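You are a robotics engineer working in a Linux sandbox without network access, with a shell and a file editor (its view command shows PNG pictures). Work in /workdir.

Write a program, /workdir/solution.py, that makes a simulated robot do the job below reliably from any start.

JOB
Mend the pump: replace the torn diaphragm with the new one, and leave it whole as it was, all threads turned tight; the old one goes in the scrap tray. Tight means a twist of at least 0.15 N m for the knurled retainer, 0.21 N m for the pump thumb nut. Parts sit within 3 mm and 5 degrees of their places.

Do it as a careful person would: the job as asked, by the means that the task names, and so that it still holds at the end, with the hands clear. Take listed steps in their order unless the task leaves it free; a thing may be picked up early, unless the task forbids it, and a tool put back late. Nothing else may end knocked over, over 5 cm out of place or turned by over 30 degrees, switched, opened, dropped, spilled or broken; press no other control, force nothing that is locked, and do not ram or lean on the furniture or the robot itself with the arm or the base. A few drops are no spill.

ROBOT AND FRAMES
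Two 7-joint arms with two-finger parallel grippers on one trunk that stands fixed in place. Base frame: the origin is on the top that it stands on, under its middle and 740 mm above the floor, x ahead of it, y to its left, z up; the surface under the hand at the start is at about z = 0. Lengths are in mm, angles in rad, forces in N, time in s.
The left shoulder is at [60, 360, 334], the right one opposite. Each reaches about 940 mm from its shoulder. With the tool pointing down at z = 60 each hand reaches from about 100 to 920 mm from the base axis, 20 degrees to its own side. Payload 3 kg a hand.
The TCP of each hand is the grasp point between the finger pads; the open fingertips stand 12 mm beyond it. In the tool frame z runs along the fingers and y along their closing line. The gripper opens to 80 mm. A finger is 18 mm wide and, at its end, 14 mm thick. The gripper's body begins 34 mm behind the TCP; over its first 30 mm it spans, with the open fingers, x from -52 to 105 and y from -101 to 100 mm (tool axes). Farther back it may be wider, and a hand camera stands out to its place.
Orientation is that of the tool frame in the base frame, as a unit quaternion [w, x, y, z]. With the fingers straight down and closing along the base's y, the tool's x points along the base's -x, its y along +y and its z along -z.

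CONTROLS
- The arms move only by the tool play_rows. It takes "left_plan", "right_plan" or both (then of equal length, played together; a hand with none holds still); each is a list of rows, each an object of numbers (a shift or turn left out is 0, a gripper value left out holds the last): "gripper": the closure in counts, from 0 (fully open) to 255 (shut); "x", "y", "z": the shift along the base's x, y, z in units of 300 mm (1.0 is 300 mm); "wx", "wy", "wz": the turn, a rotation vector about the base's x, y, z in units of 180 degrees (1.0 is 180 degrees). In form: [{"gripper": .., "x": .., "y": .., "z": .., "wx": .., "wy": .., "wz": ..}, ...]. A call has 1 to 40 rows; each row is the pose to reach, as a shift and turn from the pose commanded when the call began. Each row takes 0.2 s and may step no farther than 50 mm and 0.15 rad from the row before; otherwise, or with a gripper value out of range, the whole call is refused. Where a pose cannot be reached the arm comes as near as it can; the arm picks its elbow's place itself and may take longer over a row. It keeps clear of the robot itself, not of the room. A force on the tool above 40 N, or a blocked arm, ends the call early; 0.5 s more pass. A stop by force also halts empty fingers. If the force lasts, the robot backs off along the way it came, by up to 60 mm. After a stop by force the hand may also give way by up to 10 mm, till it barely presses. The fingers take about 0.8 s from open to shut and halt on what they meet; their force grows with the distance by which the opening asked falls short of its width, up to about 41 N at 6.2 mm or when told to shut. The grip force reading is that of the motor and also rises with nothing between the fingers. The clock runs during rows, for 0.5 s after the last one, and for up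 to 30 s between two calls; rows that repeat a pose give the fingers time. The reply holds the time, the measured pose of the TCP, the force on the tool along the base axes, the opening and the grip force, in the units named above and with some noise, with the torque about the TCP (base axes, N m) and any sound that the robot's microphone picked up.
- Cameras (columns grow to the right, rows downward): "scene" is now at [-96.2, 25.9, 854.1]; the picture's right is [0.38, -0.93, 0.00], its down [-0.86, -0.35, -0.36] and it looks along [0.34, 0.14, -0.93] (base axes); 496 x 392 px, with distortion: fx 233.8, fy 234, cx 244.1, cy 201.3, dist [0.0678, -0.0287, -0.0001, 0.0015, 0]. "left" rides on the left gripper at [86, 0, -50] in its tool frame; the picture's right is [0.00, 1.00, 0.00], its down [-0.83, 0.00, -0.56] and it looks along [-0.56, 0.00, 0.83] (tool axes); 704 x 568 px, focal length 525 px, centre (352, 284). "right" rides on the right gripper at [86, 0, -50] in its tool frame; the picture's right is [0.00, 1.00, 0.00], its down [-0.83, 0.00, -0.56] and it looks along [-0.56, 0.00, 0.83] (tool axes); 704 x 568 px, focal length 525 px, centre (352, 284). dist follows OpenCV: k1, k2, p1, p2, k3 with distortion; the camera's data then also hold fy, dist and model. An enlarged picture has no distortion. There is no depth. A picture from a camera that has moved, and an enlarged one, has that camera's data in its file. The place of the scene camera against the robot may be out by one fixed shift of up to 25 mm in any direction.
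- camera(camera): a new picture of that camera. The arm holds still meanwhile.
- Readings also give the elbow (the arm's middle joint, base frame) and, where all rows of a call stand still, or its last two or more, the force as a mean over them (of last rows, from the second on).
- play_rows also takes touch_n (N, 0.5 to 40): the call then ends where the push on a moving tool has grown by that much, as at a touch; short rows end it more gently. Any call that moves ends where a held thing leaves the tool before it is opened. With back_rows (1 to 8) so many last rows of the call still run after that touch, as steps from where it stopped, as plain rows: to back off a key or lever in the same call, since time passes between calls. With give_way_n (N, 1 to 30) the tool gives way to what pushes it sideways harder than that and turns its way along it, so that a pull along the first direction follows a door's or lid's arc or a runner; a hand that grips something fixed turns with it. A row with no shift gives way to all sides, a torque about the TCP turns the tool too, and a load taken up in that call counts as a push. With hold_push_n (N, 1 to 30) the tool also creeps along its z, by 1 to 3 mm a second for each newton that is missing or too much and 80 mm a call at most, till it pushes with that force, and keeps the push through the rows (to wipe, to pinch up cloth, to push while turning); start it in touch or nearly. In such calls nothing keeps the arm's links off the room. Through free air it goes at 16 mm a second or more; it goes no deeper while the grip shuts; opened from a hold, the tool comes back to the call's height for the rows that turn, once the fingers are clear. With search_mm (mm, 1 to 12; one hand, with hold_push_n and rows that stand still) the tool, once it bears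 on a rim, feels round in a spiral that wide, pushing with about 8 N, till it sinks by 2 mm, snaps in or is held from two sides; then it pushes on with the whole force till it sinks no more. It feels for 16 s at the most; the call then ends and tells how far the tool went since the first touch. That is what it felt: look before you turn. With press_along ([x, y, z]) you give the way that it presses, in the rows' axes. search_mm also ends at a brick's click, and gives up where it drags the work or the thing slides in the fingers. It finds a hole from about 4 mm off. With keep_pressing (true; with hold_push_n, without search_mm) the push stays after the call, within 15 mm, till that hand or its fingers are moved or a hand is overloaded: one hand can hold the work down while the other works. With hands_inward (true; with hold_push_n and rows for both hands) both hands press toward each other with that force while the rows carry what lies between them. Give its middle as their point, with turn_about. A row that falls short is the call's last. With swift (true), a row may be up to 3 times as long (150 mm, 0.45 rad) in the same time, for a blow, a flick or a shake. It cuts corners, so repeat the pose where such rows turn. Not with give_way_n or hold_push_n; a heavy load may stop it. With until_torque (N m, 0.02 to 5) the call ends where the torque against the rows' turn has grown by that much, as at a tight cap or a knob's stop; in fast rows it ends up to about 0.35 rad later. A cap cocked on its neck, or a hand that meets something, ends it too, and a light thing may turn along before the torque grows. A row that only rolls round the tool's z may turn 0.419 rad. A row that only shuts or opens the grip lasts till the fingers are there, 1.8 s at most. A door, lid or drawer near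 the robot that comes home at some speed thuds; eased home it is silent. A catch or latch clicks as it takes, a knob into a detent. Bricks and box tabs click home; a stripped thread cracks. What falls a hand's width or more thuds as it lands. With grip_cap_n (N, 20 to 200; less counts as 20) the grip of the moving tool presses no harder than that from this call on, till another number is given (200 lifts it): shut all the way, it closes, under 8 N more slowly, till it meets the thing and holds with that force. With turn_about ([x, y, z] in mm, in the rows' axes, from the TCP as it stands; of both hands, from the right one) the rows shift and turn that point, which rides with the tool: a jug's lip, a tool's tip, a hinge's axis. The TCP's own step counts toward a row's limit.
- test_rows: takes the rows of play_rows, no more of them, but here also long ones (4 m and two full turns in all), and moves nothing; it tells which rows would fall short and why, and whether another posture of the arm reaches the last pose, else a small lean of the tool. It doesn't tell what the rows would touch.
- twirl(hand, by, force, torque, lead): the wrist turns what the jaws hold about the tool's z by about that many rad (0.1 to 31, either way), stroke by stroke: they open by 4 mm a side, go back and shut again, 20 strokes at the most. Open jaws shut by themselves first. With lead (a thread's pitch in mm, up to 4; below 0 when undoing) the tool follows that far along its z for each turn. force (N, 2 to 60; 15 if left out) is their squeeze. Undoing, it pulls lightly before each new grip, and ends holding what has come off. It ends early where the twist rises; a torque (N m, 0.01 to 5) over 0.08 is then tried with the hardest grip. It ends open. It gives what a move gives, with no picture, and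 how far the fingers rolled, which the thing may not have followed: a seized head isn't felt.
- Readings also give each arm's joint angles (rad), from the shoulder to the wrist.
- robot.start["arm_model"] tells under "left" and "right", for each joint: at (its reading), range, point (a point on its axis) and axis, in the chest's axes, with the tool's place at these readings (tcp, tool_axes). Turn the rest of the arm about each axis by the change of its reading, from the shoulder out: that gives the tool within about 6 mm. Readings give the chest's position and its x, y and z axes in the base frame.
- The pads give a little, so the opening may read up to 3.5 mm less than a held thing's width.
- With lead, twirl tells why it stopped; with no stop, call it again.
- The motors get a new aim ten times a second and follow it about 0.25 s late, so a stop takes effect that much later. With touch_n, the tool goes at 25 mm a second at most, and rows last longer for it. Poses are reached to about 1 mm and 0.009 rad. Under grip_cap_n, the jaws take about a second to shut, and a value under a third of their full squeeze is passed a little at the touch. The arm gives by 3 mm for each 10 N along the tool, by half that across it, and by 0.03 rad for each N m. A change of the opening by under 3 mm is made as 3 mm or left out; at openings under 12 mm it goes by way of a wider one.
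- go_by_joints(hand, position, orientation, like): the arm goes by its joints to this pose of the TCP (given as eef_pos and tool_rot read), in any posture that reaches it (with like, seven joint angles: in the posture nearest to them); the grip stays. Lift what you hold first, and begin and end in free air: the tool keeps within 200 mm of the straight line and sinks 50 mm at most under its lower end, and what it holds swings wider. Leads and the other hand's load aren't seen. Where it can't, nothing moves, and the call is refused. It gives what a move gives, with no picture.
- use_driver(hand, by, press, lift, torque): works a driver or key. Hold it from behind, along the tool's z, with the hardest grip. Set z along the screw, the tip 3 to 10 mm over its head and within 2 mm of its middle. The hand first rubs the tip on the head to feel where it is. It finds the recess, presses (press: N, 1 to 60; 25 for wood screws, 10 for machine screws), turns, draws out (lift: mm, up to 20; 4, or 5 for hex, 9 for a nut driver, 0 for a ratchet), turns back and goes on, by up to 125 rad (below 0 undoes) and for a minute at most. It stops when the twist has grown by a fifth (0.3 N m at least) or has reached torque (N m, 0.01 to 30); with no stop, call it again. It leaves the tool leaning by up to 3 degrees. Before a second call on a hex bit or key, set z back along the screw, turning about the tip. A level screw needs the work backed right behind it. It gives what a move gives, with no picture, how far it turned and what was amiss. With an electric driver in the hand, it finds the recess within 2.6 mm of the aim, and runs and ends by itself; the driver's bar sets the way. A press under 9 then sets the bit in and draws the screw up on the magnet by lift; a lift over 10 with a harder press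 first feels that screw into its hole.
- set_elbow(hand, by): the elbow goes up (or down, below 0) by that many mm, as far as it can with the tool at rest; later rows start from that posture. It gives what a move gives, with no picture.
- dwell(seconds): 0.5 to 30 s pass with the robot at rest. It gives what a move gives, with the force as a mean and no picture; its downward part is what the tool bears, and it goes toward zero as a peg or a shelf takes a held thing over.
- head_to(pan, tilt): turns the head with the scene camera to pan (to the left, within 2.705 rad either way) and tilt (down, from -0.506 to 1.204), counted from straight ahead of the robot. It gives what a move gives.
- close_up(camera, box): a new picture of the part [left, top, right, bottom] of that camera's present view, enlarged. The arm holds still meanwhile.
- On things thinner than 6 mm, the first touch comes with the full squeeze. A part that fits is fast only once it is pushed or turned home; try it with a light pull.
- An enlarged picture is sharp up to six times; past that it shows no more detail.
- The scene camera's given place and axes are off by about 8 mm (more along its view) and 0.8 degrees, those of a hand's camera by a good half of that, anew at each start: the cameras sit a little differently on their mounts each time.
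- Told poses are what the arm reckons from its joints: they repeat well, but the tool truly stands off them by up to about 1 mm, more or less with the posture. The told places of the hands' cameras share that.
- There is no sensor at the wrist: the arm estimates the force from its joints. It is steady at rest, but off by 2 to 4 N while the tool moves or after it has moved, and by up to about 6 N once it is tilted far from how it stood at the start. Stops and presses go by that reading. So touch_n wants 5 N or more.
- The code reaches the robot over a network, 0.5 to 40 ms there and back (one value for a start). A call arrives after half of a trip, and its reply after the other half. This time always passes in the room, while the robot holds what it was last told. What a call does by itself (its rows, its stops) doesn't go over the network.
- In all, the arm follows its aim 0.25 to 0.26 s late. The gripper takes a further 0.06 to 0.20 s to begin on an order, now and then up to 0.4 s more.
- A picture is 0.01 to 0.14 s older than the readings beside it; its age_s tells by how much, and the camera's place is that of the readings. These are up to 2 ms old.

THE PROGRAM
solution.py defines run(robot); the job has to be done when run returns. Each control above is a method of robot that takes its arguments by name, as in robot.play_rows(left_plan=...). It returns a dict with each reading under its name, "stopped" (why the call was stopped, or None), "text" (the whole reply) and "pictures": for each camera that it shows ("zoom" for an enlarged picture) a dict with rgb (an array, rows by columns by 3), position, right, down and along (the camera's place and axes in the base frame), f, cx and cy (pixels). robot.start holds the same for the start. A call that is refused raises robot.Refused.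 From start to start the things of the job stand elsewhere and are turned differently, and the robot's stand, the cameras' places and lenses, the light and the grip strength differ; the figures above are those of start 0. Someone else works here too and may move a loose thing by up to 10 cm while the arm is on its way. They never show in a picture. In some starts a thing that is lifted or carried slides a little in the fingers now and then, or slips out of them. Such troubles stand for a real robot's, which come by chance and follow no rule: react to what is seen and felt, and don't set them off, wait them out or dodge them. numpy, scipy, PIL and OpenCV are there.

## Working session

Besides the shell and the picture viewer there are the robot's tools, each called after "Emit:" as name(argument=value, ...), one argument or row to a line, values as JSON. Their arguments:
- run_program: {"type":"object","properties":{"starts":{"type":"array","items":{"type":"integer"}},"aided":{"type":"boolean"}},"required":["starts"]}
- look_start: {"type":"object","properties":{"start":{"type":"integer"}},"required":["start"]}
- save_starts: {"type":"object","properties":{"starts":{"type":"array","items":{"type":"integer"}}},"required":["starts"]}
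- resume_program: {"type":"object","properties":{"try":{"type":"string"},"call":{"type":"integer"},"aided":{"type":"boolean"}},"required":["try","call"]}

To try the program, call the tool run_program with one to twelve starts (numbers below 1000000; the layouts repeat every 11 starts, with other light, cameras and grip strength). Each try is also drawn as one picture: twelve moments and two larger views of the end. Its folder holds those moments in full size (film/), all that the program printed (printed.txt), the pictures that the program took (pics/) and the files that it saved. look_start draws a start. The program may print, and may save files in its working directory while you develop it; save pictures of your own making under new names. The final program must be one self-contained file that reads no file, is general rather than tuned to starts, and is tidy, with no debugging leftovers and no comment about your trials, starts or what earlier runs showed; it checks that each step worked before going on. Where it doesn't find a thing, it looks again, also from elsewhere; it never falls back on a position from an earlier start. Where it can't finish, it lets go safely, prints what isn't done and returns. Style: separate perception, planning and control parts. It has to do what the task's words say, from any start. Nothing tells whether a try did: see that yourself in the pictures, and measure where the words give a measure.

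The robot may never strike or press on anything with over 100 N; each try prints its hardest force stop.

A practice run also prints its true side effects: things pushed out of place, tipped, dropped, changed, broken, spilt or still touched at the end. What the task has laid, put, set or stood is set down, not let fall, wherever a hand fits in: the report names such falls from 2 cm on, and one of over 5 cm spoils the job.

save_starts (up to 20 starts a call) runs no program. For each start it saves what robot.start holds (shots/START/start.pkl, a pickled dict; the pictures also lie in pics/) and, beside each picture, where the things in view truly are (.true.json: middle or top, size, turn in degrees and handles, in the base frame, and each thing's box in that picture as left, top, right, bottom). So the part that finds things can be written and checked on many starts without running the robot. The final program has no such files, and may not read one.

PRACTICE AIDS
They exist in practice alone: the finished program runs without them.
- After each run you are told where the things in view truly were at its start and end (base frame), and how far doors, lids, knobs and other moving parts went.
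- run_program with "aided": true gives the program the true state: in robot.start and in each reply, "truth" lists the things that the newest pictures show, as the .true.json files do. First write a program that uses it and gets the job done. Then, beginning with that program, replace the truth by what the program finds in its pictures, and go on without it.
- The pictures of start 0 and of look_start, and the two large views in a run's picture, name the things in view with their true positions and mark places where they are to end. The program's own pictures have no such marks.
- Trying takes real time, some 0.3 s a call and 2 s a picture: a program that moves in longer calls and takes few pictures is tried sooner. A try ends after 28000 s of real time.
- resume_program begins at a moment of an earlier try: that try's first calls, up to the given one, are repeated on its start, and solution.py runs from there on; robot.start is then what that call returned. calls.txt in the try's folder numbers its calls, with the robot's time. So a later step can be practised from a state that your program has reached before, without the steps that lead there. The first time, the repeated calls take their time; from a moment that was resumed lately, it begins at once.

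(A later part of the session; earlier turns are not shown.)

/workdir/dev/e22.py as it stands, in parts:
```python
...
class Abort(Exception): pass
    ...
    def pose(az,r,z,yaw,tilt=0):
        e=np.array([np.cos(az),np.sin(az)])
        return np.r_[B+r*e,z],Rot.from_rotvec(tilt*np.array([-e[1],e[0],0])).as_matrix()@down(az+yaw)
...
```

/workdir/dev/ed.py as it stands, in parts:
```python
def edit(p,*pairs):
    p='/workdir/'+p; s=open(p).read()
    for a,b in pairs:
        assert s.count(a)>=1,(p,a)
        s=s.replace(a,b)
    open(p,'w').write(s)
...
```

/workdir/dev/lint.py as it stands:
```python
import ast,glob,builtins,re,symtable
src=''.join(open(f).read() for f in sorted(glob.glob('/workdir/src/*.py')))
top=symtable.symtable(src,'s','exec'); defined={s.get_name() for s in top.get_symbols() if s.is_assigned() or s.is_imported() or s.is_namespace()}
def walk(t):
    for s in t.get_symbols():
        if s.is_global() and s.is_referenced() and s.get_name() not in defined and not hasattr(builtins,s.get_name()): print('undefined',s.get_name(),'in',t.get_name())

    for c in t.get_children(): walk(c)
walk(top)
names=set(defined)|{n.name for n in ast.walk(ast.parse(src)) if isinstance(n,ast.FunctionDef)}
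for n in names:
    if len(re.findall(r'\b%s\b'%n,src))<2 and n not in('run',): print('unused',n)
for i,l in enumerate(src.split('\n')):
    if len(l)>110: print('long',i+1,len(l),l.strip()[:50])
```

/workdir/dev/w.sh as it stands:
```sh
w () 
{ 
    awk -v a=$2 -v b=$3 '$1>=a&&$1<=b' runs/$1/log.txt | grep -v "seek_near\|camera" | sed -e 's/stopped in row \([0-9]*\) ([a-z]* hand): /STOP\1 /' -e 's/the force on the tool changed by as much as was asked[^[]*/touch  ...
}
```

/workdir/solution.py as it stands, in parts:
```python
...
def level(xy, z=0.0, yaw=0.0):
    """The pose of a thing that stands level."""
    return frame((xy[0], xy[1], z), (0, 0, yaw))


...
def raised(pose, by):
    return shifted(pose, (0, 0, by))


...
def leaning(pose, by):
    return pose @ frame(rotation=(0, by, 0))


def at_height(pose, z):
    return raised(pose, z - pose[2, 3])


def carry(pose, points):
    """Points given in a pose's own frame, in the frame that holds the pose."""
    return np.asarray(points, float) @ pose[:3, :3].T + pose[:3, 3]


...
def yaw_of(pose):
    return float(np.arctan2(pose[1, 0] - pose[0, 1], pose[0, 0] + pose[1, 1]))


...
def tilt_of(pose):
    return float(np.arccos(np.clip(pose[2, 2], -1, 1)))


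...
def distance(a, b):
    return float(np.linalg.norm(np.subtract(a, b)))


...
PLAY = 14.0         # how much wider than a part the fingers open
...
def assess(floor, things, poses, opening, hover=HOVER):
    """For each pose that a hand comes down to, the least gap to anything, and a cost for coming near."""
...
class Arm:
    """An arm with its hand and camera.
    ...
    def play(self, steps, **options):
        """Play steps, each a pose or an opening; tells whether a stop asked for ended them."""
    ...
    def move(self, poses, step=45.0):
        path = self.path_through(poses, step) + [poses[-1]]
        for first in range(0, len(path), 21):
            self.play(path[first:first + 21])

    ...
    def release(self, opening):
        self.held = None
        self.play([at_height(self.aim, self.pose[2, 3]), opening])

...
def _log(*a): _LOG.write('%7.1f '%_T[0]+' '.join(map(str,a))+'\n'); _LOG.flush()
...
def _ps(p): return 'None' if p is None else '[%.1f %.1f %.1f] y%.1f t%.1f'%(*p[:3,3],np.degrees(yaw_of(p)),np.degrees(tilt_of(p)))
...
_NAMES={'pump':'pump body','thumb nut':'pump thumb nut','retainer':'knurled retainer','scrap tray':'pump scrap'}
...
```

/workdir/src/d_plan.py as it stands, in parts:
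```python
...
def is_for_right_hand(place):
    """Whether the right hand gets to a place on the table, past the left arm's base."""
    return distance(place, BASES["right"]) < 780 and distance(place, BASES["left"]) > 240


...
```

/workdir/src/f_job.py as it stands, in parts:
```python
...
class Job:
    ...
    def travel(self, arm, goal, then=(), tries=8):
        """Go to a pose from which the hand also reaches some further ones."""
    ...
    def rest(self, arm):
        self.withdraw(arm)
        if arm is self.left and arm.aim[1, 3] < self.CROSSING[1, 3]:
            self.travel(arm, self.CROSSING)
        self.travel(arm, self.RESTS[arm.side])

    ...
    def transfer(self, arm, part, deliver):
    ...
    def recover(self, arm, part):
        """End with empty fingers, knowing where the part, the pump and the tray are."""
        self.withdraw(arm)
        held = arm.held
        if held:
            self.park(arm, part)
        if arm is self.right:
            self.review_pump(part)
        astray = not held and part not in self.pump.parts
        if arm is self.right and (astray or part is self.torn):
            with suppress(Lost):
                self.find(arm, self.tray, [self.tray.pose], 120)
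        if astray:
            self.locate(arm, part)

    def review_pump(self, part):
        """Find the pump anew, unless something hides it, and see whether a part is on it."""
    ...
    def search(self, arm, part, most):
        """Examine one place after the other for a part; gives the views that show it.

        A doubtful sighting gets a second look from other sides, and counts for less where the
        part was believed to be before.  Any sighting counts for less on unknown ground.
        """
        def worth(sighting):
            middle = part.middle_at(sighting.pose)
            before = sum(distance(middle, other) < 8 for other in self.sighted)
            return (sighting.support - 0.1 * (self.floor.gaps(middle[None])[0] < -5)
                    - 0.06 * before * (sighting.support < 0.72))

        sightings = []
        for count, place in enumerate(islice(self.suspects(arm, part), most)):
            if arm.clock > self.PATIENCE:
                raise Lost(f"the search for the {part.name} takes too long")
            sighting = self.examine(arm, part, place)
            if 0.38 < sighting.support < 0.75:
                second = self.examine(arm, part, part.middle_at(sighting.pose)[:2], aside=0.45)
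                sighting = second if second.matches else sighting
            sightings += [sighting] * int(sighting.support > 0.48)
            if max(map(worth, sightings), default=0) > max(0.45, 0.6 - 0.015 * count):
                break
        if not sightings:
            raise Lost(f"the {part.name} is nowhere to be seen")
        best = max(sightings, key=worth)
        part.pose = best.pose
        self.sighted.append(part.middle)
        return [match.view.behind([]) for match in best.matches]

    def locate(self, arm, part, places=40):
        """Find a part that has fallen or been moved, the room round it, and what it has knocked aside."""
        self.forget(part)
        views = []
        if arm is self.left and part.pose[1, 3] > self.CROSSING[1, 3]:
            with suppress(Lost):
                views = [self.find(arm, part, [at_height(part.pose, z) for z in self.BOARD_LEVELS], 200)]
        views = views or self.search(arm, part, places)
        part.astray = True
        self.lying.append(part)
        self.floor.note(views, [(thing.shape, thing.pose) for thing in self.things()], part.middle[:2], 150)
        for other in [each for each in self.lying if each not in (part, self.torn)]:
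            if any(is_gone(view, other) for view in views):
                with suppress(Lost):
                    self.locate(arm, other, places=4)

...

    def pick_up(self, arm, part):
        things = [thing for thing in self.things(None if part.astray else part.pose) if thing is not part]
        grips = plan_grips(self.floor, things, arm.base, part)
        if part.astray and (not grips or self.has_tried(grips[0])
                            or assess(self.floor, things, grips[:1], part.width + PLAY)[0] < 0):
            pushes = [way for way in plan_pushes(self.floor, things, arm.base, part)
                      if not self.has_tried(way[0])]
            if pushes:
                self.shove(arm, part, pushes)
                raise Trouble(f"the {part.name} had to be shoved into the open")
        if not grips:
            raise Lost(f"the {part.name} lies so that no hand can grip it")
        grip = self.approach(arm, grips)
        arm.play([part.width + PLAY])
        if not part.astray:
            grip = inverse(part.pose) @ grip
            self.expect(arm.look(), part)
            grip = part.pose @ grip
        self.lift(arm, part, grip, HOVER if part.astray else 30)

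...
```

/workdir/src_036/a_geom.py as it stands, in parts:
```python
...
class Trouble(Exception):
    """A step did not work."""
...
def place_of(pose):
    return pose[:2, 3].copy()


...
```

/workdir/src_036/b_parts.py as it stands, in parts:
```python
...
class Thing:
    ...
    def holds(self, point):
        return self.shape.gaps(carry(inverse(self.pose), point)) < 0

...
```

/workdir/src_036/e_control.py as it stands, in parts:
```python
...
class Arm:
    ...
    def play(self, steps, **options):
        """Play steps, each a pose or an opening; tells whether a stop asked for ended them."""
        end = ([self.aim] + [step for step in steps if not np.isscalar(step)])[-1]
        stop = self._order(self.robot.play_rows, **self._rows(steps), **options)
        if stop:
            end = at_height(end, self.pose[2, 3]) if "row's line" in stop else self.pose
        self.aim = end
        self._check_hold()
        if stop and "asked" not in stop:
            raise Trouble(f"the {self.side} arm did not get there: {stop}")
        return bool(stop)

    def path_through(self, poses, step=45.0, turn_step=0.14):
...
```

```bash
cd /workdir && for n in 117 119 121; do echo "=== $n"; awk '/DROP torn/{p=1} /STEP 9/{p=0} p' runs/037_start$n/log.txt | grep -vE "seek_near|camera|test|HINT|set_ " | cut -c1-170 | grep -E "FALLEN|WATCH|PRINT|pick_up|scrap|took|DROP| t \[|expect| r 2 " | head -24; done
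```

```text
=== 117
 1574.0 DROP torn diaphragm [166. -78. 178.]
 1577.8 PRINT Trouble: the torn diaphragm slipped out of the fingers.
 1578.9    #761 play r 2  [166.1 -78.3 178.1] y-110.6 t6.6 F [1.4, -0.6, 2.1] Tz 0.04 w 64.1   
 1579.9    #763 play r 2  [166.0 -78.6 185.0] y-110.6 t6.6 F [0.8, -1.0, -1.1] Tz -0.07 w 64.1   
 1585.1 WATCH torn diaphragm [([147.0, -76.0, 6.0], -150.0, 0, [4.0, 8.0])]
 1592.7  find scrap tray [155.2 -107.2 0.0] y20.8 t0.0 TRUTH [155.0 -106.0 0] y-70 tNone [  3.8   0.5 -11.9]
 1608.8  FALLEN torn diaphragm 3 [147. -77.] [146.6 -76.7 3.0] y-110.6 t0.0 mid [146.6 -76.7   5. ] sup 0.83 tint 1.00 [([147.0, -76.0, 6.0], -150.0, 0)]
 1608.8 pick_up torn diaphragm
 1620.2    #798 play r 2  [146.9 -77.3 97.0] y-65.5 t0.2 F [0.7, -0.9, 0.2] Tz 0.1 w 64.1   
 1629.7    #799 play r 40 t [147.4 -76.8 16.8] y-65.5 t0.3 F [-0.4, -0.8, 1.0] Tz 0.07 w 64.1   
 1630.6  took [-0.1 0.0 -13.9] y0.0 t0.0
 1633.8 scrap torn diaphragm
 1636.4 WATCH torn diaphragm [([167.0, -78.0, 171.0], 166.0, 7, [166.0, 176.0])]
 1636.4  expect scrap tray [154.3 -107.7 0.0] y20.7 t0.0 TRUTH [155.0 -106.0 0] y-70 tNone 
 1640.7    #806 play r 7 t [158.7 -96.5 23.9] y-110.8 t6.8 F [-1.3, -1.0, 0.7] Tz 0.07 w 50.5   
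 1641.9    #807 play r 2  [158.6 -96.5 23.8] y-110.8 t6.8 F [-1.3, -0.9, 0.6] Tz 0.07 w 58.6   
 1644.4 WATCH torn diaphragm [([159.0, -97.0, 6.0], 166.0, 0, [4.0, 8.0])]
 1644.4  expect scrap tray [154.5 -107.6 0.0] y20.7 t0.0 TRUTH [155.0 -106.0 0] y-70 tNone 
 1644.4  expect torn diaphragm [158.6 -98.3 4.0] y0.0 t0.0 TRUTH [159.0 -97.0 4.0] y166 t0 
=== 119
  521.8 DROP torn diaphragm [164. -89. 105.]
  523.7 PRINT Trouble: the torn diaphragm slipped out of the fingers.
  525.0    #238 play r 2  [154.3 -97.5 70.4] y-132.5 t13.8 F [-0.7, 1.0, -0.2] Tz 0.03 w 64.4   
  532.8 WATCH torn diaphragm [([167.0, -86.0, 6.0], -165.0, 0, [4.0, 8.0])]
  539.8  find scrap tray [149.9 -108.6 0.0] y-16.1 t0.0 TRUTH [151.0 -109.0 0] y-106 tNone [ 2.2  1.4 -7.7]
  541.0    #252 play r 2  [197.1 -97.2 355.2] y179.9 t34.2 F [-1.3, -0.1, -0.9] Tz -0.12 w 64.4   
  555.5  FALLEN torn diaphragm 3 [166. -85.] [166.0 -85.8 3.2] y-132.5 t0.0 mid [166.  -85.8   5.2] sup 0.84 tint 1.00 [([167.0, -86.0, 6.0], -165.0, 0)]
  555.5 pick_up torn diaphragm
  564.9    #270 play r 2  [171.8 -79.4 96.5] y-132.8 t5.8 F [-0.8, 0.7, -0.6] Tz 0.16 w 64.4   
  573.5    #271 play r 40 t [165.7 -86.4 17.4] y-132.8 t5.8 F [-1.5, 0.8, -1.0] Tz 0.0 w 64.4   
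  574.4  took [-2.0 0.0 -14.1] y0.0 t6.2
  577.5 scrap torn diaphragm
  579.5 WATCH torn diaphragm [([188.0, -82.0, 168.0], 173.0, 7, [162.0, 175.0])]
  579.5  expect scrap tray [150.5 -108.4 0.0] y-15.6 t0.0 TRUTH [151.0 -108.0 0] y-106 tNone 
  584.0    #278 play r 7 t [154.5 -97.4 24.0] y-155.5 t13.9 F [-1.1, 1.4, -0.6] Tz -0.03 w 49.9   
  585.1    #279 play r 2  [154.5 -97.4 24.0] y-155.5 t13.9 F [-1.2, 1.4, -0.3] Tz -0.03 w 58.9   
  587.6 WATCH torn diaphragm [([153.0, -98.0, 6.0], 173.0, 0, [4.0, 8.0])]
  587.6  expect scrap tray [150.8 -108.4 0.0] y-15.6 t0.0 TRUTH [151.0 -108.0 0] y-106 tNone 
  587.6  expect torn diaphragm [152.5 -97.4 4.0] y0.0 t0.0 TRUTH [153.0 -98.0 4.0] y173 t0 
=== 121
  592.4 DROP torn diaphragm [167. -49. 123.]
  594.1 PRINT Trouble: the torn diaphragm slipped out of the fingers.
  595.2    #267 play r 2  [166.7 -49.3 86.7] y-154.3 t0.2 F [0.3, -0.5, 0.3] Tz -0.11 w 64.3   
  601.4 WATCH torn diaphragm [([185.0, -91.0, 6.0], 170.0, 0, [4.0, 8.0])]
  608.1  find scrap tray [163.3 -60.3 0.0] y-30.0 t0.0 TRUTH [162.0 -61.0 0] y-120 tNone [-2.1  1.5 -4.3]
  609.3    #278 play r 2  [210.0 -49.2 354.8] y180.0 t33.7 F [-0.3, -0.3, -0.8] Tz -0.15 w 64.3   
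  622.8  FALLEN torn diaphragm 3 [187. -90.] [186.4 -91.3 0.0] y-154.3 t0.0 mid [186.4 -91.3   2. ] sup 0.83 tint 0.89 [([185.0, -91.0, 6.0], 170.0, 0)]
  622.8 pick_up torn diaphragm
  635.6    #295 play r 2  [174.3 -80.4 92.7] y-41.9 t11.8 F [-0.5, -2.7, -0.6] Tz -0.03 w 64.3   
  644.2    #296 play r 40 t [185.7 -90.7 18.0] y-41.9 t12.2 F [-0.6, -1.0, 0.1] Tz -0.02 w 64.3 stopped in row 40 (right hand): the force on the tool changed by as much a
  647.4  took [-2.8 0.0 -17.8] y0.0 t12.2
  650.5 scrap torn diaphragm
  655.0 WATCH torn diaphragm [([167.0, -48.0, 178.0], 58.0, 12, [168.0, 187.0])]
  655.0  expect scrap tray [163.0 -63.7 0.0] y-30.6 t0.0 TRUTH [162.0 -63.0 0] y-121 tNone 
  659.6    #305 play r 7 t [166.5 -51.9 30.1] y-155.0 t0.2 F [-0.6, -1.4, -1.2] Tz 0.05 w 49.9   
  661.3    #306 play r 2  [166.3 -52.2 30.1] y-155.6 t0.3 F [-0.2, -0.8, -1.2] Tz -0.04 w 58.9   
  664.0 WATCH torn diaphragm [([168.0, -51.0, 6.0], 57.0, 0, [4.0, 8.0])]
  664.0  expect scrap tray [163.1 -63.7 0.0] y-30.6 t0.0 TRUTH [162.0 -63.0 0] y-121 tNone 
  664.0  expect torn diaphragm [169.4 -51.6 4.0] y0.0 t0.0 TRUTH [168.0 -51.0 4.0] y57 t0 
```

```bash
cd /workdir && echo "=== 114"; awk '$1>=620 && $1<=1200' runs/037_start114/log.txt | grep -E "FALLEN|WATCH|PRINT|pick_up|shove|HINT|out of reach|go_b" | grep -v " test " | cut -c1-200 | head -36; echo "=== 119"; awk '$1>=636 && $1<=1670' runs/037_start119/log.txt | grep -E "FALLEN|WATCH|PRINT|pick_up|shove| t \[| find " | cut -c1-170 | awk '!/FALLEN/ || /sup 0.[5-9]/' | head -40
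```

```text
=== 114
  625.2 PRINT Trouble: the new diaphragm slipped out of the fingers.
  627.3    #300 set_ l 0  [248.1 -46.3 185.5] y173.7 t1.1 F [-0.3, 4.6, 2.4] Tz -0.01 w 64.4  ['left hand out of reach, approached as far as the arm can: row 1'] [-0.073, -0.161, 1.237, 2.567, 0.25, 0
  630.4    #303 set_ l 0  [291.4 -46.1 354.8] y-179.9 t34.0 F [2.6, 3.3, 2.1] Tz 0.31 w 64.4  ['left hand out of reach, approached as far as the arm can: row 1'] [-0.038, -0.054, 0.888, 2.046, 0.471, 
  630.4 WATCH new diaphragm [([309.0, 53.0, 33.0], 27.0, 69, [7.0, 59.0])]
  630.4  HINT [57.7 -267.4 0.0] y173.5 t0.0 0.10
  631.5    #305 set_ l 0  [291.4 -46.1 354.8] y-179.9 t34.0 F [2.6, 3.3, 2.1] Tz 0.3 w 64.4  ['left hand out of reach, approached as far as the arm can: row 1'] [-0.038, -0.054, 0.888, 2.046, 0.471, 1
  636.4    #308 set_ l 0  [265.5 -85.1 216.3] y114.8 t34.2 F [1.5, 3.0, -1.0] Tz 0.22 w 64.4  ['left hand out of reach, approached as far as the arm can: row 1'] [0.543, 0.403, 0.658, 1.897, -0.19, 1.
  637.5    #310 set_ l 0  [265.6 -85.2 216.3] y114.8 t34.3 F [1.9, 1.5, -0.5] Tz 0.23 w 64.4  ['left hand out of reach, approached as far as the arm can: row 1'] [0.766, 0.354, 0.405, 1.899, -0.106, 1
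  642.3    #313 set_ l 0  [191.4 -55.0 212.7] y-170.8 t5.9 F [0.8, 2.9, 1.1] Tz 0.09 w 64.4  ['left hand out of reach, approached as far as the arm can: row 1'] [0.81, -0.152, 0.435, 2.566, 0.244, 0.7
  643.1    #315 set_ l 0  [191.4 -55.0 212.7] y-170.8 t5.9 F [0.8, 2.9, 1.1] Tz 0.09 w 64.4  ['left hand out of reach, approached as far as the arm can: row 1'] [0.81, -0.152, 0.435, 2.566, 0.244, 0.7
  648.8  FALLEN new diaphragm 3 [248. -46.] [292.0 1.1 33.9] y-73.7 t90.9 mid [292.6  -0.8  33.9] sup 0.22 tint 0.78 [([309.0, 53.0, 33.0], 27.0, 69)]
  657.0    #338 set_ l 0  [183.9 -232.7 349.1] y15.2 t5.8 F [-0.1, 3.0, 1.1] Tz 0.02 w 64.4  ['left hand out of reach, approached as far as the arm can: row 1'] [1.03, 0.18, 0.389, 1.808, -0.182, 1.18
  657.9    #340 set_ l 0  [183.9 -232.7 349.0] y15.2 t5.8 F [-0.1, 3.0, 1.1] Tz 0.02 w 64.4  ['left hand out of reach, approached as far as the arm can: row 1'] [1.03, 0.18, 0.389, 1.808, -0.182, 1.18
  662.0    #343 set_ l 0  [58.7 -137.0 348.6] y89.8 t5.9 F [0.0, 3.7, 0.9] Tz 0.06 w 64.4  ['left hand out of reach, approached as far as the arm can: row 1'] [1.089, -0.117, 0.468, 2.126, 0.056, 1.22
  662.9    #345 set_ l 0  [58.7 -137.0 348.6] y89.8 t5.9 F [0.1, 3.8, 1.0] Tz 0.05 w 64.4  ['left hand out of reach, approached as far as the arm can: row 1'] [1.089, -0.117, 0.468, 2.126, 0.056, 1.22
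  663.8    #354 set_ l 0  [58.7 -137.0 348.6] y89.8 t5.9 F [0.1, 3.7, 0.9] Tz 0.07 w 64.4  ['left hand out of reach, approached as far as the arm can: row 1'] [1.089, -0.117, 0.468, 2.126, 0.056, 1.22
  664.8    #363 set_ l 0  [58.7 -137.0 348.6] y89.8 t5.9 F [0.1, 3.7, 0.9] Tz 0.06 w 64.4  ['left hand out of reach, approached as far as the arm can: row 1'] [1.089, -0.117, 0.468, 2.126, 0.056, 1.22
  665.7    #372 set_ l 0  [58.7 -137.0 348.6] y89.8 t5.9 F [0.1, 3.7, 0.9] Tz 0.06 w 64.4  ['left hand out of reach, approached as far as the arm can: row 1'] [1.089, -0.117, 0.468, 2.126, 0.056, 1.22
  665.7  FALLEN new diaphragm 2 [  58. -267.] [51.6 -277.2 26.4] y90.6 t75.9 mid [  51.6 -275.2   26.9] sup 0.37 tint 1.00 [([309.0, 53.0, 33.0], 27.0, 69)]
  668.5    #381 set_ l 0  [58.7 -137.0 348.6] y89.8 t5.9 F [0.1, 3.8, 0.9] Tz 0.04 w 64.4  ['left hand out of reach, approached as far as the arm can: row 1'] [1.089, -0.117, 0.468, 2.126, 0.056, 1.22
  678.6  FALLEN new diaphragm 3 [303. -90.] [345.6 -132.4 39.7] y-33.9 t90.2 mid [ 347.3 -133.5   39.7] sup 0.20 tint 0.46 [([309.0, 53.0, 33.0], 27.0, 69)]
  691.8  FALLEN new diaphragm 3 [234.  30.] [234.8 34.5 48.6] y20.4 t57.2 mid [236.4  35.1  49.7] sup 0.31 tint 1.00 [([309.0, 53.0, 33.0], 27.0, 69)]
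  700.2  HINT [547.7 -46.2 0.0] y173.5 t0.0 0.27
  712.0  FALLEN new diaphragm 3 [ 184. -103.] [135.3 -144.3 34.5] y16.9 t99.2 mid [ 137.2 -143.7   34.2] sup 0.31 tint 0.56 [([309.0, 53.0, 33.0], 27.0, 69)]
  728.5  FALLEN new diaphragm 3 [548. -46.] [587.1 -2.6 20.7] y179.9 t83.7 mid [585.1  -2.6  20.9] sup 0.25 tint 0.78 [([309.0, 53.0, 33.0], 27.0, 69)]
  743.8  FALLEN new diaphragm 3 [274.  50.] [275.2 47.3 80.9] y-176.7 t88.6 mid [273.2  47.2  81. ] sup -0.02 tint 0.99 [([309.0, 53.0, 33.0], 27.0, 69)]
  754.0  HINT [196.4 -333.7 0.0] y173.5 t0.0 0.10
  759.1    #438 set_ l 0  [280.2 104.5 213.0] y130.5 t5.6 F [1.0, 0.8, -0.6] Tz 0.17 w 64.4  ['left hand out of reach, approached as far as the arm can: row 1'] [1.215, -0.433, -0.386, 2.806, -0.208, 
  759.9    #440 set_ l 0  [280.2 104.5 213.0] y130.5 t5.6 F [0.9, 0.8, -0.5] Tz 0.16 w 64.4  ['left hand out of reach, approached as far as the arm can: row 1'] [1.215, -0.433, -0.386, 2.806, -0.208, 
  769.8    #446 set_ l 0  [346.5 28.9 371.4] y130.6 t34.2 F [1.2, 2.2, -0.9] Tz 0.19 w 64.4  ['left hand out of reach, approached as far as the arm can: row 1'] [1.211, 0.035, -0.36, 1.892, 0.009, 1.8
  769.8  FALLEN new diaphragm 3 [318.  61.] [308.9 52.7 36.1] y22.4 t57.5 mid [310.4  53.4  37.1] sup 0.33 tint 0.95 [([309.0, 53.0, 33.0], 27.0, 69)]
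  775.3    #448 set_ l 0  [346.5 28.9 371.4] y130.6 t34.2 F [1.2, 2.1, -0.8] Tz 0.2 w 64.4  ['left hand out of reach, approached as far as the arm can: row 1'] [1.211, 0.035, -0.36, 1.892, 0.009, 1.81
  776.2    #457 set_ l 0  [346.5 28.9 371.4] y130.6 t34.2 F [1.2, 2.1, -0.9] Tz 0.18 w 64.4  ['left hand out of reach, approached as far as the arm can: row 1'] [1.211, 0.035, -0.36, 1.892, 0.009, 1.8
  794.7  FALLEN new diaphragm 3 [ 343. -159.] [345.7 -155.4 44.4] y-37.9 t71.1 mid [ 347.2 -156.6   45.1] sup 0.27 tint 0.62 [([309.0, 53.0, 33.0], 27.0, 69)]
  808.0    #482 set_ l 0  [142.1 99.3 212.5] y-166.2 t5.9 F [0.5, 2.1, 1.6] Tz 0.04 w 64.4  ['left hand out of reach, approached as far as the arm can: row 1'] [0.864, -0.766, 0.445, 3.032, 0.522, 0.9
  808.8    #484 set_ l 0  [142.1 99.3 212.5] y-166.2 t5.9 F [0.5, 2.1, 1.6] Tz 0.05 w 64.4  ['left hand out of reach, approached as far as the arm can: row 1'] [0.864, -0.766, 0.445, 3.032, 0.522, 0.9
=== 119
  639.8 PRINT Trouble: the new diaphragm slipped out of the fingers.
  644.1 WATCH new diaphragm [([407.0, 235.0, 23.0], 95.0, 120, [-2.0, 49.0])]
  644.1  find new diaphragm [199.1 111.2 -0.0] y179.8 t0.0 TRUTH [407.0 235.0 -2.0] y95 t120 [ 0.4  2.2 -0.1]
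  647.5 pick_up new diaphragm
  663.5    #330 play r 40 t [185.8 111.6 55.5] y-0.5 t17.9 F [-0.9, 2.0, -0.6] Tz -0.05 w 64.9 stopped in row 22 (right hand): the force on the tool changed by as much as
  665.4    #332 play r 20 t [185.2 111.1 53.5] y-0.6 t17.9 F [-3.1, 1.6, -0.5] Tz -0.22 w 65.0 stopped in row 2 (right hand): the force on the tool changed by as much as 
  667.1 PRINT Trouble: the fingers met something on their way down.
  678.7  find scrap tray [149.9 -108.2 0.0] y-15.8 t0.0 TRUTH [151.0 -108.0 0] y-106 tNone [ 2.2  1.4 -7.7]
  713.9  FALLEN new diaphragm 3 [ 19. -44.] [8.3 -21.4 28.1] y-73.8 t91.6 mid [  8.8 -23.3  28. ] sup 0.50 tint 0.98 [([407.0, 235.0, 23.0], 95.0, 120)]
  812.6  FALLEN new diaphragm 3 [405. 239.] [409.9 235.2 20.2] y-175.4 t56.0 mid [408.3 235.1  21.3] sup 0.68 tint 0.86 [([407.0, 235.0, 23.0], 95.0, 120)]
  829.2  FALLEN new diaphragm 3 [408. 235.] [409.9 235.3 19.8] y-175.4 t55.8 mid [408.3 235.2  20.9] sup 0.75 tint 0.94 [([407.0, 235.0, 23.0], 95.0, 120)]
  829.2 pick_up new diaphragm
  853.4    #541 play r 40 t [400.6 235.3 35.1] y4.6 t37.9 F [-0.3, 1.9, 0.0] Tz -0.15 w 64.9 stopped in row 37 (right hand): the force on the tool changed by as much as w
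  855.5    #543 play r 5 t [399.4 235.1 32.4] y4.2 t37.9 F [-0.7, 0.6, 0.5] Tz -0.06 w 65.0 stopped in row 4 (right hand): the force on the tool changed by as much as was
  857.1 PRINT Trouble: the fingers met something on their way down.
  863.7 WATCH new diaphragm [([408.0, 236.0, 23.0], 96.0, 123, [-3.0, 48.0])]
  869.8  find scrap tray [151.0 -108.1 0.0] y-16.0 t0.0 TRUTH [151.0 -108.0 0] y-106 tNone [ 2.2  1.4 -7.7]
  889.7  FALLEN new diaphragm 3 [414. 237.] [410.5 236.1 19.6] y-176.3 t53.5 mid [408.9 236.   20.8] sup 0.68 tint 0.88 [([408.0, 236.0, 23.0], 96.0, 123)]
  909.8  FALLEN new diaphragm 3 [409. 236.] [410.7 236.2 19.7] y-177.5 t52.9 mid [409.1 236.2  20.9] sup 0.72 tint 0.91 [([408.0, 236.0, 23.0], 96.0, 123)]
  909.8 pick_up new diaphragm
  930.9    #610 play r 40 t [405.1 236.5 34.2] y-177.6 t35.0 F [-0.1, 1.8, -0.9] Tz -0.21 w 64.9 stopped in row 40 (right hand): the force on the tool changed by as much 
  932.8    #612 play r 3 t [403.5 236.0 30.7] y-177.6 t35.2 F [-3.2, 0.8, 4.0] Tz -0.05 w 64.9   
  933.7 PRINT Trouble: the fingers met something on their way down.
  942.9 WATCH new diaphragm [([408.0, 237.0, 23.0], 96.0, 124, [-3.0, 48.0])]
  949.8  find scrap tray [150.2 -108.2 0.0] y-16.3 t0.0 TRUTH [151.0 -108.0 0] y-106 tNone [ 2.2  1.4 -7.7]
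  974.0  FALLEN new diaphragm 3 [414. 236.] [410.6 236.5 19.8] y-176.8 t53.7 mid [409.  236.4  21. ] sup 0.70 tint 0.88 [([408.0, 237.0, 23.0], 96.0, 124)]
  993.7  FALLEN new diaphragm 3 [409. 236.] [413.0 236.9 14.5] y-178.9 t53.1 mid [411.4 236.9  15.7] sup 0.53 tint 0.98 [([408.0, 237.0, 23.0], 96.0, 124)]
 1086.7  FALLEN new diaphragm 3 [432. 201.] [410.7 236.7 18.8] y-177.0 t52.3 mid [409.2 236.6  20. ] sup 0.62 tint 0.89 [([408.0, 237.0, 23.0], 96.0, 124)]
 1104.8  FALLEN new diaphragm 3 [409. 237.] [412.8 236.7 14.9] y-178.5 t53.7 mid [411.2 236.7  16.1] sup 0.54 tint 1.00 [([408.0, 237.0, 23.0], 96.0, 124)]
 1191.5  FALLEN new diaphragm 3 [427. 280.] [410.9 236.6 19.5] y-177.7 t52.6 mid [409.3 236.5  20.7] sup 0.68 tint 0.86 [([408.0, 237.0, 23.0], 96.0, 124)]
 1209.8  FALLEN new diaphragm 3 [409. 236.] [413.2 236.8 14.4] y-178.8 t53.7 mid [411.6 236.8  15.6] sup 0.55 tint 1.00 [([408.0, 237.0, 23.0], 96.0, 124)]
 1489.6 pick_up new diaphragm
 1517.7    #1126 play r 40 t [404.0 237.2 27.8] y1.5 t41.8 F [-0.6, 1.2, -1.7] Tz -0.22 w 64.9 stopped in row 37 (right hand): the force on the tool changed by as much as
 1519.7    #1128 play r 4 t [404.3 238.4 24.1] y1.0 t42.1 F [-2.7, 0.6, 1.7] Tz -0.17 w 64.7  ['the right forearm leant on something, up to 19 N'] 
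 1520.7 PRINT Trouble: the fingers met something on their way down.
 1535.5  find scrap tray [150.4 -108.3 0.0] y-16.1 t0.0 TRUTH [151.0 -108.0 0] y-106 tNone [ 2.2  1.4 -7.7]
 1576.8  FALLEN new diaphragm 3 [411. 236.] [409.6 236.6 20.6] y-178.6 t56.7 mid [407.9 236.5  21.7] sup 0.80 tint 0.88 [([408.0, 237.0, 23.0], 96.0, 124)]
 1576.8 pick_up new diaphragm
 1597.2    #1197 play r 40 t [406.8 237.2 27.2] y-178.5 t21.0 F [-0.6, 1.7, -0.2] Tz -0.01 w 64.9   
 1598.2 PRINT Trouble: the fingers met something on their way down.
```

```bash
cd /workdir && . dev/w.sh; echo "== 115"; w 037_start115 25 60 230 14; echo "== 120"; w 037_start120 1570 1612 230 14; echo "== 113"; awk '$1>=180 && $1<=200' runs/037_start113/log.txt | grep -E "test|FALLEN|pick|shove" | cut -c1-200 | sed -n '1,8p'
```

```text
== 115
 27.2 #13 r 18 [224.3 45.5 184.9] y-106.3 t0.2 F [0.4 0.5 2.3] w 79.9 [0.944 -0.077 0.244 2.592 0.035 0.63 -0.127]
 27.9 #15 r 1 [224.4 45.5 185.0] y-106.3 t0.2 F [0.5 0.5 2.2] w 79.9 
 29.8 #16 r 7 [139.7 98.6 174.6] y-106.3 t0.4 F [0.0 -1.9 3.1] w 79.9 
 31.6 #17 r 6 [139.9 98.4 86.1] y-106.3 t0.1 F [1.1 -1.8 3.4] w 79.9 
 36.9 #18 r 24 t [140.2 98.7 38.1] y-106.3 t0.1 F [-0.1 -0.7 1.1] w 79.9 
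 38.5 #19 r 1 [138.4 99.3 37.9] y-106.3 t0.1 F [-4.3 0.8 1.0] w 53.6 
 39.9 #20 r 4 [140.1 98.8 43.8] y-105.8 t0.4 F [0.9 5.9 -16.3] w 53.6 
 41.4 #21 r 21 [166.2 93.6 52.0] y-96.6 t0.4 F [3.2 -5.1 1.2] w 52.4 STOP6 the force on the tool passed its limit at 40 N (the reading [1.042 0.368 0.25 2.48 -0.288 0.323 0.094]
 42.8 #22 r 5 [166.3 94.4 50.9] y-97.0 t0.1 F [-0.8 -2.6 2.1] w 52.7 STOP5 the force on the tool passed its limit at 40 N (the reading 
 42.8 PRINT Trouble: the right arm did not get there: STOP5 the force on the tool passed its limit at 40 N (the readings are from after the stop); the commanded pose is now the measured one.
 44.2 #23 r 2 [166.3 94.5 50.9] y-97.0 t0.1 F [-0.2 -1.0 1.2] w 74.9 
 46.7 #25 r 10 [166.2 94.7 184.5] y-97.0 t0.2 F [-0.3 -1.5 1.4] w 74.9 [0.941 0.002 0.401 2.498 -0.002 0.644 -0.105]
 46.7 survey
 47.5 #26 set_ r 0 [166.2 94.7 184.4] y-97.0 t0.2 F [-0.2 -1.5 1.7] w 74.9 ['right hand out of reach approached as far as the arm can: row 1'] [0.941 0.002 0.4 2.498 -0.003 0.644 -0.105]
== 120
 1573.1 #872 r 21 [225.0 45.0 184.7] y-91.7 t0.1 F [-1.1 1.5 -0.9] w 38.0 [0.871 -0.082 0.318 2.597 0.044 0.62 -0.389]
 1574.2 #874 r 1 [225.1 45.0 184.6] y-91.7 t0.1 F [-1.1 1.6 -0.8] w 80.0 
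 1575.5 #875 r 4 [214.8 -6.4 175.2] y-91.8 t0.2 F [-2.3 3.7 -3.1] w 80.0 
 1577.2 #876 r 6 [215.3 -6.5 86.3] y-91.7 t0.1 F [-1.3 1.1 -0.7] w 80.0 
 1582.5 #877 r 24 t [215.3 -6.7 37.9] y-91.8 t0.1 F [-1.1 1.1 0.4] w 80.0 
 1584.1 #878 r 1 [216.1 -6.7 38.2] y-91.8 t0.2 F [-0.8 1.3 2.0] w 53.7 
 1585.4 #879 r 4 [215.0 -5.6 44.5] y-91.9 t0.3 F [0.1 7.7 -18.1] w 53.7 
 1590.5 #880 r 21 [221.8 172.0 52.0] y-88.9 t0.4 F [-1.4 -1.9 0.3] w 52.3 STOP21 the force on the tool passed its limit at 40 N (the readin [1.096 0.52 0.164 2.18 -0.187 0.45 -0.185]
 1592.0 #881 r 5 [221.8 172.2 51.9] y-88.9 t0.4 F [-5.8 -15.8 32.5] w 52.3 
 1593.3 #882 r 2 [221.8 172.1 51.7] y-88.9 t0.4 F [-1.2 -0.1 -1.0] w 80.0 
 1593.3 PRINT Trouble: the right arm did not get there: STOP21 the force on the tool passed its limit at 40 N (the readings are from after the stop); the commanded pose is now the measured one.
 1595.8 #884 r 10 [221.9 171.4 184.3] y-88.9 t0.3 F [1.4 2.0 -0.4] w 80.0 [1.025 0.232 0.251 2.192 -0.082 0.724 -0.257]
 1600.5 #886 r 21 [293.3 169.7 399.7] y179.9 t34.2 F [1.0 1.9 -0.2] w 80.0 [0.848 0.253 0.152 1.585 0.461 1.641 0.956]
 1601.5 #887 r 2 [292.6 169.9 399.7] y180.0 t34.1 F [1.6 1.3 2.0] w 80.0 
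== 113
  197.8  FALLEN thumb nut 3 [ 54. -47.] [53.3 -46.8 17.0] y0.0 t180.0 mid [ 53.3 -46.8   8.5] sup 0.81 tint 1.00 [([193.0, 145.0, 139.0], -61.0, 0), ([54.0, -47.0, 9.0], -111.0, 180)]
  197.8 pick_up thumb nut
  197.8    #100 test right hand would fall short: row 13, 14, 15, 16 (row 13: the arm would meet the robot's body; short by 13.0 mm and 0.0 rad; another posture of the arm reaches the last po
  197.8    #101 test right hand would fall short: row 14, 15, 16, 17 (row 14: the arm would meet the robot's body; short by 13.0 mm and 0.0 rad; another posture of the arm reaches the last po
  197.8    #102 test right hand would fall short: row 15, 16, 17, 18 (row 15: the arm would meet the robot's body; short by 13.0 mm and 0.0 rad; another posture of the arm reaches the last po
  197.8    #103 test right hand would fall short: row 4, 5, 6, 7, 8, 9, 10, 11, 12, 13, 14, 15, 16, 17, 18, 19 (row 4: the arm would meet the robot's body; short by 9.0 mm and 0.209 rad; no c
  197.8    #104 test right hand would fall short: row 5, 6, 7, 8, 9, 10, 11, 12, 13, 14, 15, 16, 17, 18, 19, 20 (row 5: the arm would meet the robot's body; short by 8.0 mm and 0.105 rad; no 
  197.8    #105 test right hand would fall short: row 4, 5, 6, 7, 8, 9, 10, 11, 12, 13, 14, 15, 16, 17, 18, 19, 20, 21 (row 4: the arm would meet the robot's body; short by 7.0 mm and 0.105 r
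```

```bash
cd /workdir && cp -r src src_037 && grep -n "^class Trouble" -A12 src/*.py | head -20 && python3 - <<'EOF'
exec(open('dev/ed.py').read())
edit('src/e_control.py',('''        if stop and "asked" not in stop:
            raise Trouble(f"the {self.side} arm did not get there: {stop}")
''','''        if stop and "asked" not in stop:
            kind = Unreachable if stop == "out of reach" else Trouble
            raise kind(f"the {self.side} arm did not get there: {stop}")
'''))
edit('src/f_job.py',('''        if astray:
            self.locate(arm, part)

''','''        if astray and arm is self.left and is_for_right_hand(place_of(part.pose)):
            self.rest(arm)
            with suppress(Lost):
                self.locate(self.right, part, places=20)
            self.rest(self.right)
            astray = part not in self.lying
        if astray:
            self.locate(arm, part)

'''),
('''        if arm is self.left and part.pose[1, 3] > self.CROSSING[1, 3]:
            with suppress(Lost):''','''        if arm is self.left and not is_for_right_hand(place_of(part.pose)):
            with suppress(Lost):'''),
("int(sighting.support > 0.48)","int(sighting.support > 0.3)"),
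('''    def pick_up(self, arm, part):
        things =''','''    def uncover(self, arm, part):
        """Take away a plate in whose opening a part has come to lie."""
        for plate in [other for other in self.lying if other.walls and other is not part]:
            if plate.holds(part.middle):
                plate.stand = None
                self.transfer(arm, plate, self.park)
                raise Trouble(f"the {plate.name} had to be lifted off the {part.name}")

    def pick_up(self, arm, part):
        if part.astray and part.thread:
            self.uncover(arm, part)
        things ='''))
EOF
grep -n "def search" -A32 src/f_job.py | sed -n 10,33p
```

```text
src/a_geom.py:18:class Trouble(Exception):
src/a_geom.py-19-    """A step did not work."""
src/a_geom.py-20-
src/a_geom.py-21-
src/a_geom.py-22-class Unreachable(Trouble):
src/a_geom.py-23-    """A hand has no way to a pose."""
src/a_geom.py-24-
src/a_geom.py-25-
src/a_geom.py-26-class Lost(Exception):
src/a_geom.py-27-    """A step is past mending."""
src/a_geom.py-28-
src/a_geom.py-29-
src/a_geom.py-30-# --------------------------------------------------------------------------------------------
317-            return (sighting.support - 0.1 * (self.floor.gaps(middle[None])[0] < -5)
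318-                    - 0.06 * before * (sighting.support < 0.72))
319-
320-        sightings = []
321-        for count, place in enumerate(islice(self.suspects(arm, part), most)):
322-            if arm.clock > self.PATIENCE:
323-                raise Lost(f"the search for the {part.name} takes too long")
324-            sighting = self.examine(arm, part, place)
325-            if 0.38 < sighting.support < 0.75:
326-                second = self.examine(arm, part, part.middle_at(sighting.pose)[:2], aside=0.45)
327-                sighting = second if second.matches else sighting
328-            sightings += [sighting] * int(sighting.support > 0.3)
329-            if max(map(worth, sightings), default=0) > max(0.45, 0.6 - 0.015 * count):
330-                break
331-        if not sightings:
332-            raise Lost(f"the {part.name} is nowhere to be seen")
333-        best = max(sightings, key=worth)
334-        part.pose = best.pose
335-        self.sighted.append(part.middle)
336-        return [match.view.behind([]) for match in best.matches]
337-
338-    def locate(self, arm, part, places=40):
339-        """Find a part that has fallen or been moved, the room round it, and what it has knocked aside."""
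340-        self.forget(part)
```

```bash
cd /workdir && python3 - <<'EOF'
exec(open('dev/ed.py').read())
edit('src/f_job.py',("int(sighting.support > 0.3)","int(sighting.support > 0.5 - 0.005 * most)"),
("> max(0.45, 0.6 - 0.015 * count)","> max(0.48, 0.6 - 0.015 * count)"),
('''        part was believed to be before.  Any sighting counts for less on unknown ground.
''','''        part was believed to be before.  Any sighting counts for less on unknown ground.  The
        more places are examined, the less is asked of the best sighting.
'''))
open('dev/x_drop5.py','w').write('''
# ---- forced drops (development only) ----
_HOMES=[(192,208),(133,185),(154,139),(195,177),(151,214),(173,218),(178,190),(154,195),(229,124),(210,159),(211,327)]
_S={'n':0}; _WATCH=[None,None]; _TMAX=1120
def _var(job):
    k=int(np.argmin([distance(place_of(job.home),h) for h in _HOMES]))
    return k,('A' if k in (1,7,9) else 'C' if k in (0,2,5) else 'B')
def _let(arm,part):
    _log('DROP',part.name,np.round(arm.aim[:3,3])); _WATCH[:]=[part,None]
    arm.release(part.width+6); arm.play([arm.aim]*3); part.pose=level(place_of(arm.pose),0,yaw_of(arm.pose)); part.dropped=True
    raise Trouble('forced slip')
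_park0=Job.park
def _park(s,arm,part):
    k,v=_var(s)
    if part.name=='retainer' and v=='A' and not _S['n']:
        _S['n']=1; pose=raised(s.covers[5].pose,16+17); s.travel(arm,raised(pose,60)); arm.move([pose]); _let(arm,part)
    if part.name=='retainer' and v=='C' and _S['n']<3 and tilt_of(arm.hold)<0.35:
        _S['n']+=1; p=carry(s.pump.pose,(95,-50,0)); pose=leaning(level(p,110,-1.57),-0.7 if _S['n']%2 else 0.45); s.travel(arm,at_height(pose,190)); arm.move([at_height(pose,130)]); _let(arm,part)
    if part.name=='retainer' and v=='C' and tilt_of(arm.hold)>0.35: _S['n']=9
    if arm is s.left and v=='B' and not _S['n']:
        _S['n']=1; s.travel(arm,s.CROSSING)
        x,y,z={3:(350,150,300),4:(262,-8,202),6:(330,200,335),8:(300,-60,185),10:(300,60,185)}[k]
        s.travel(arm,level((x,y),z,np.pi)); _let(arm,part)
    return _park0(s,arm,part)
Job.park=_park
_look0=Arm.look
def _look(s):
    v=_look0(s); p=_WATCH[0]
    if p is not None:
        t=str([(t.get('centre'),t.get('yaw'),t.get('tilt'),t.get('foot_top_z')) for t in _TRUTH.get(_NAMES.get(p.name,p.name),[])])
        if t!=_WATCH[1]: _WATCH[1]=t; _log('WATCH',p.name,t)
    return v
Arm.look=_look
_pt=plan_tippings
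def plan_tippings(floor,things,base,part,hold):
    P=_pt(floor,things,base,part,hold); _log('TIPPINGS',part.name,_ps(hold),len(P),[_ps(p) for p in P[:3]],assess(floor,things,P[:3],part.width+PLAY)[0].round()); return P
''')
EOF
(timeout 300 python3 dev/mock2.py 3 1 | tail -22 > /tmp/o0.txt 2>&1 &  timeout 300 python3 dev/mock2.py 0 5 2>&1 | grep -iE "error|trace|diaphr|place|Lost" > /tmp/o1.txt; wait); grep -iE "error|trace|diaphr|place|Lost" /tmp/o0.txt; cat /tmp/o1.txt; python3 dev/lint.py; python3 dev/build.py dev until=11 extra=dev/x_drop5.py && python3 -c "import ast;ast.parse(open('solution.py').read())"
```

```text
fetch the new diaphragm                       t 746 calls 279 cpu 15.7 [ 400. -430.  330.]
fit the new diaphragm                         t 774 calls 293 cpu 0.1 [213. 108. 165.]
put the pump back in its place                t 1999 calls 767 cpu 0.2 [293. 170. 400.]
scrap the torn diaphragm                      t 735 calls 258 cpu 0.1 [166. -51. 178.]
Trouble: slip new diaphragm.
fetch the new diaphragm                       t 847 calls 299 cpu 0.8 [ 400. -430.  330.]
fit the new diaphragm                         t 873 calls 313 cpu 0.1 [250. 154. 165.]
put the pump back in its place                t 1839 calls 699 cpu 0.2 [293. 170. 400.]
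112827 bytes
```

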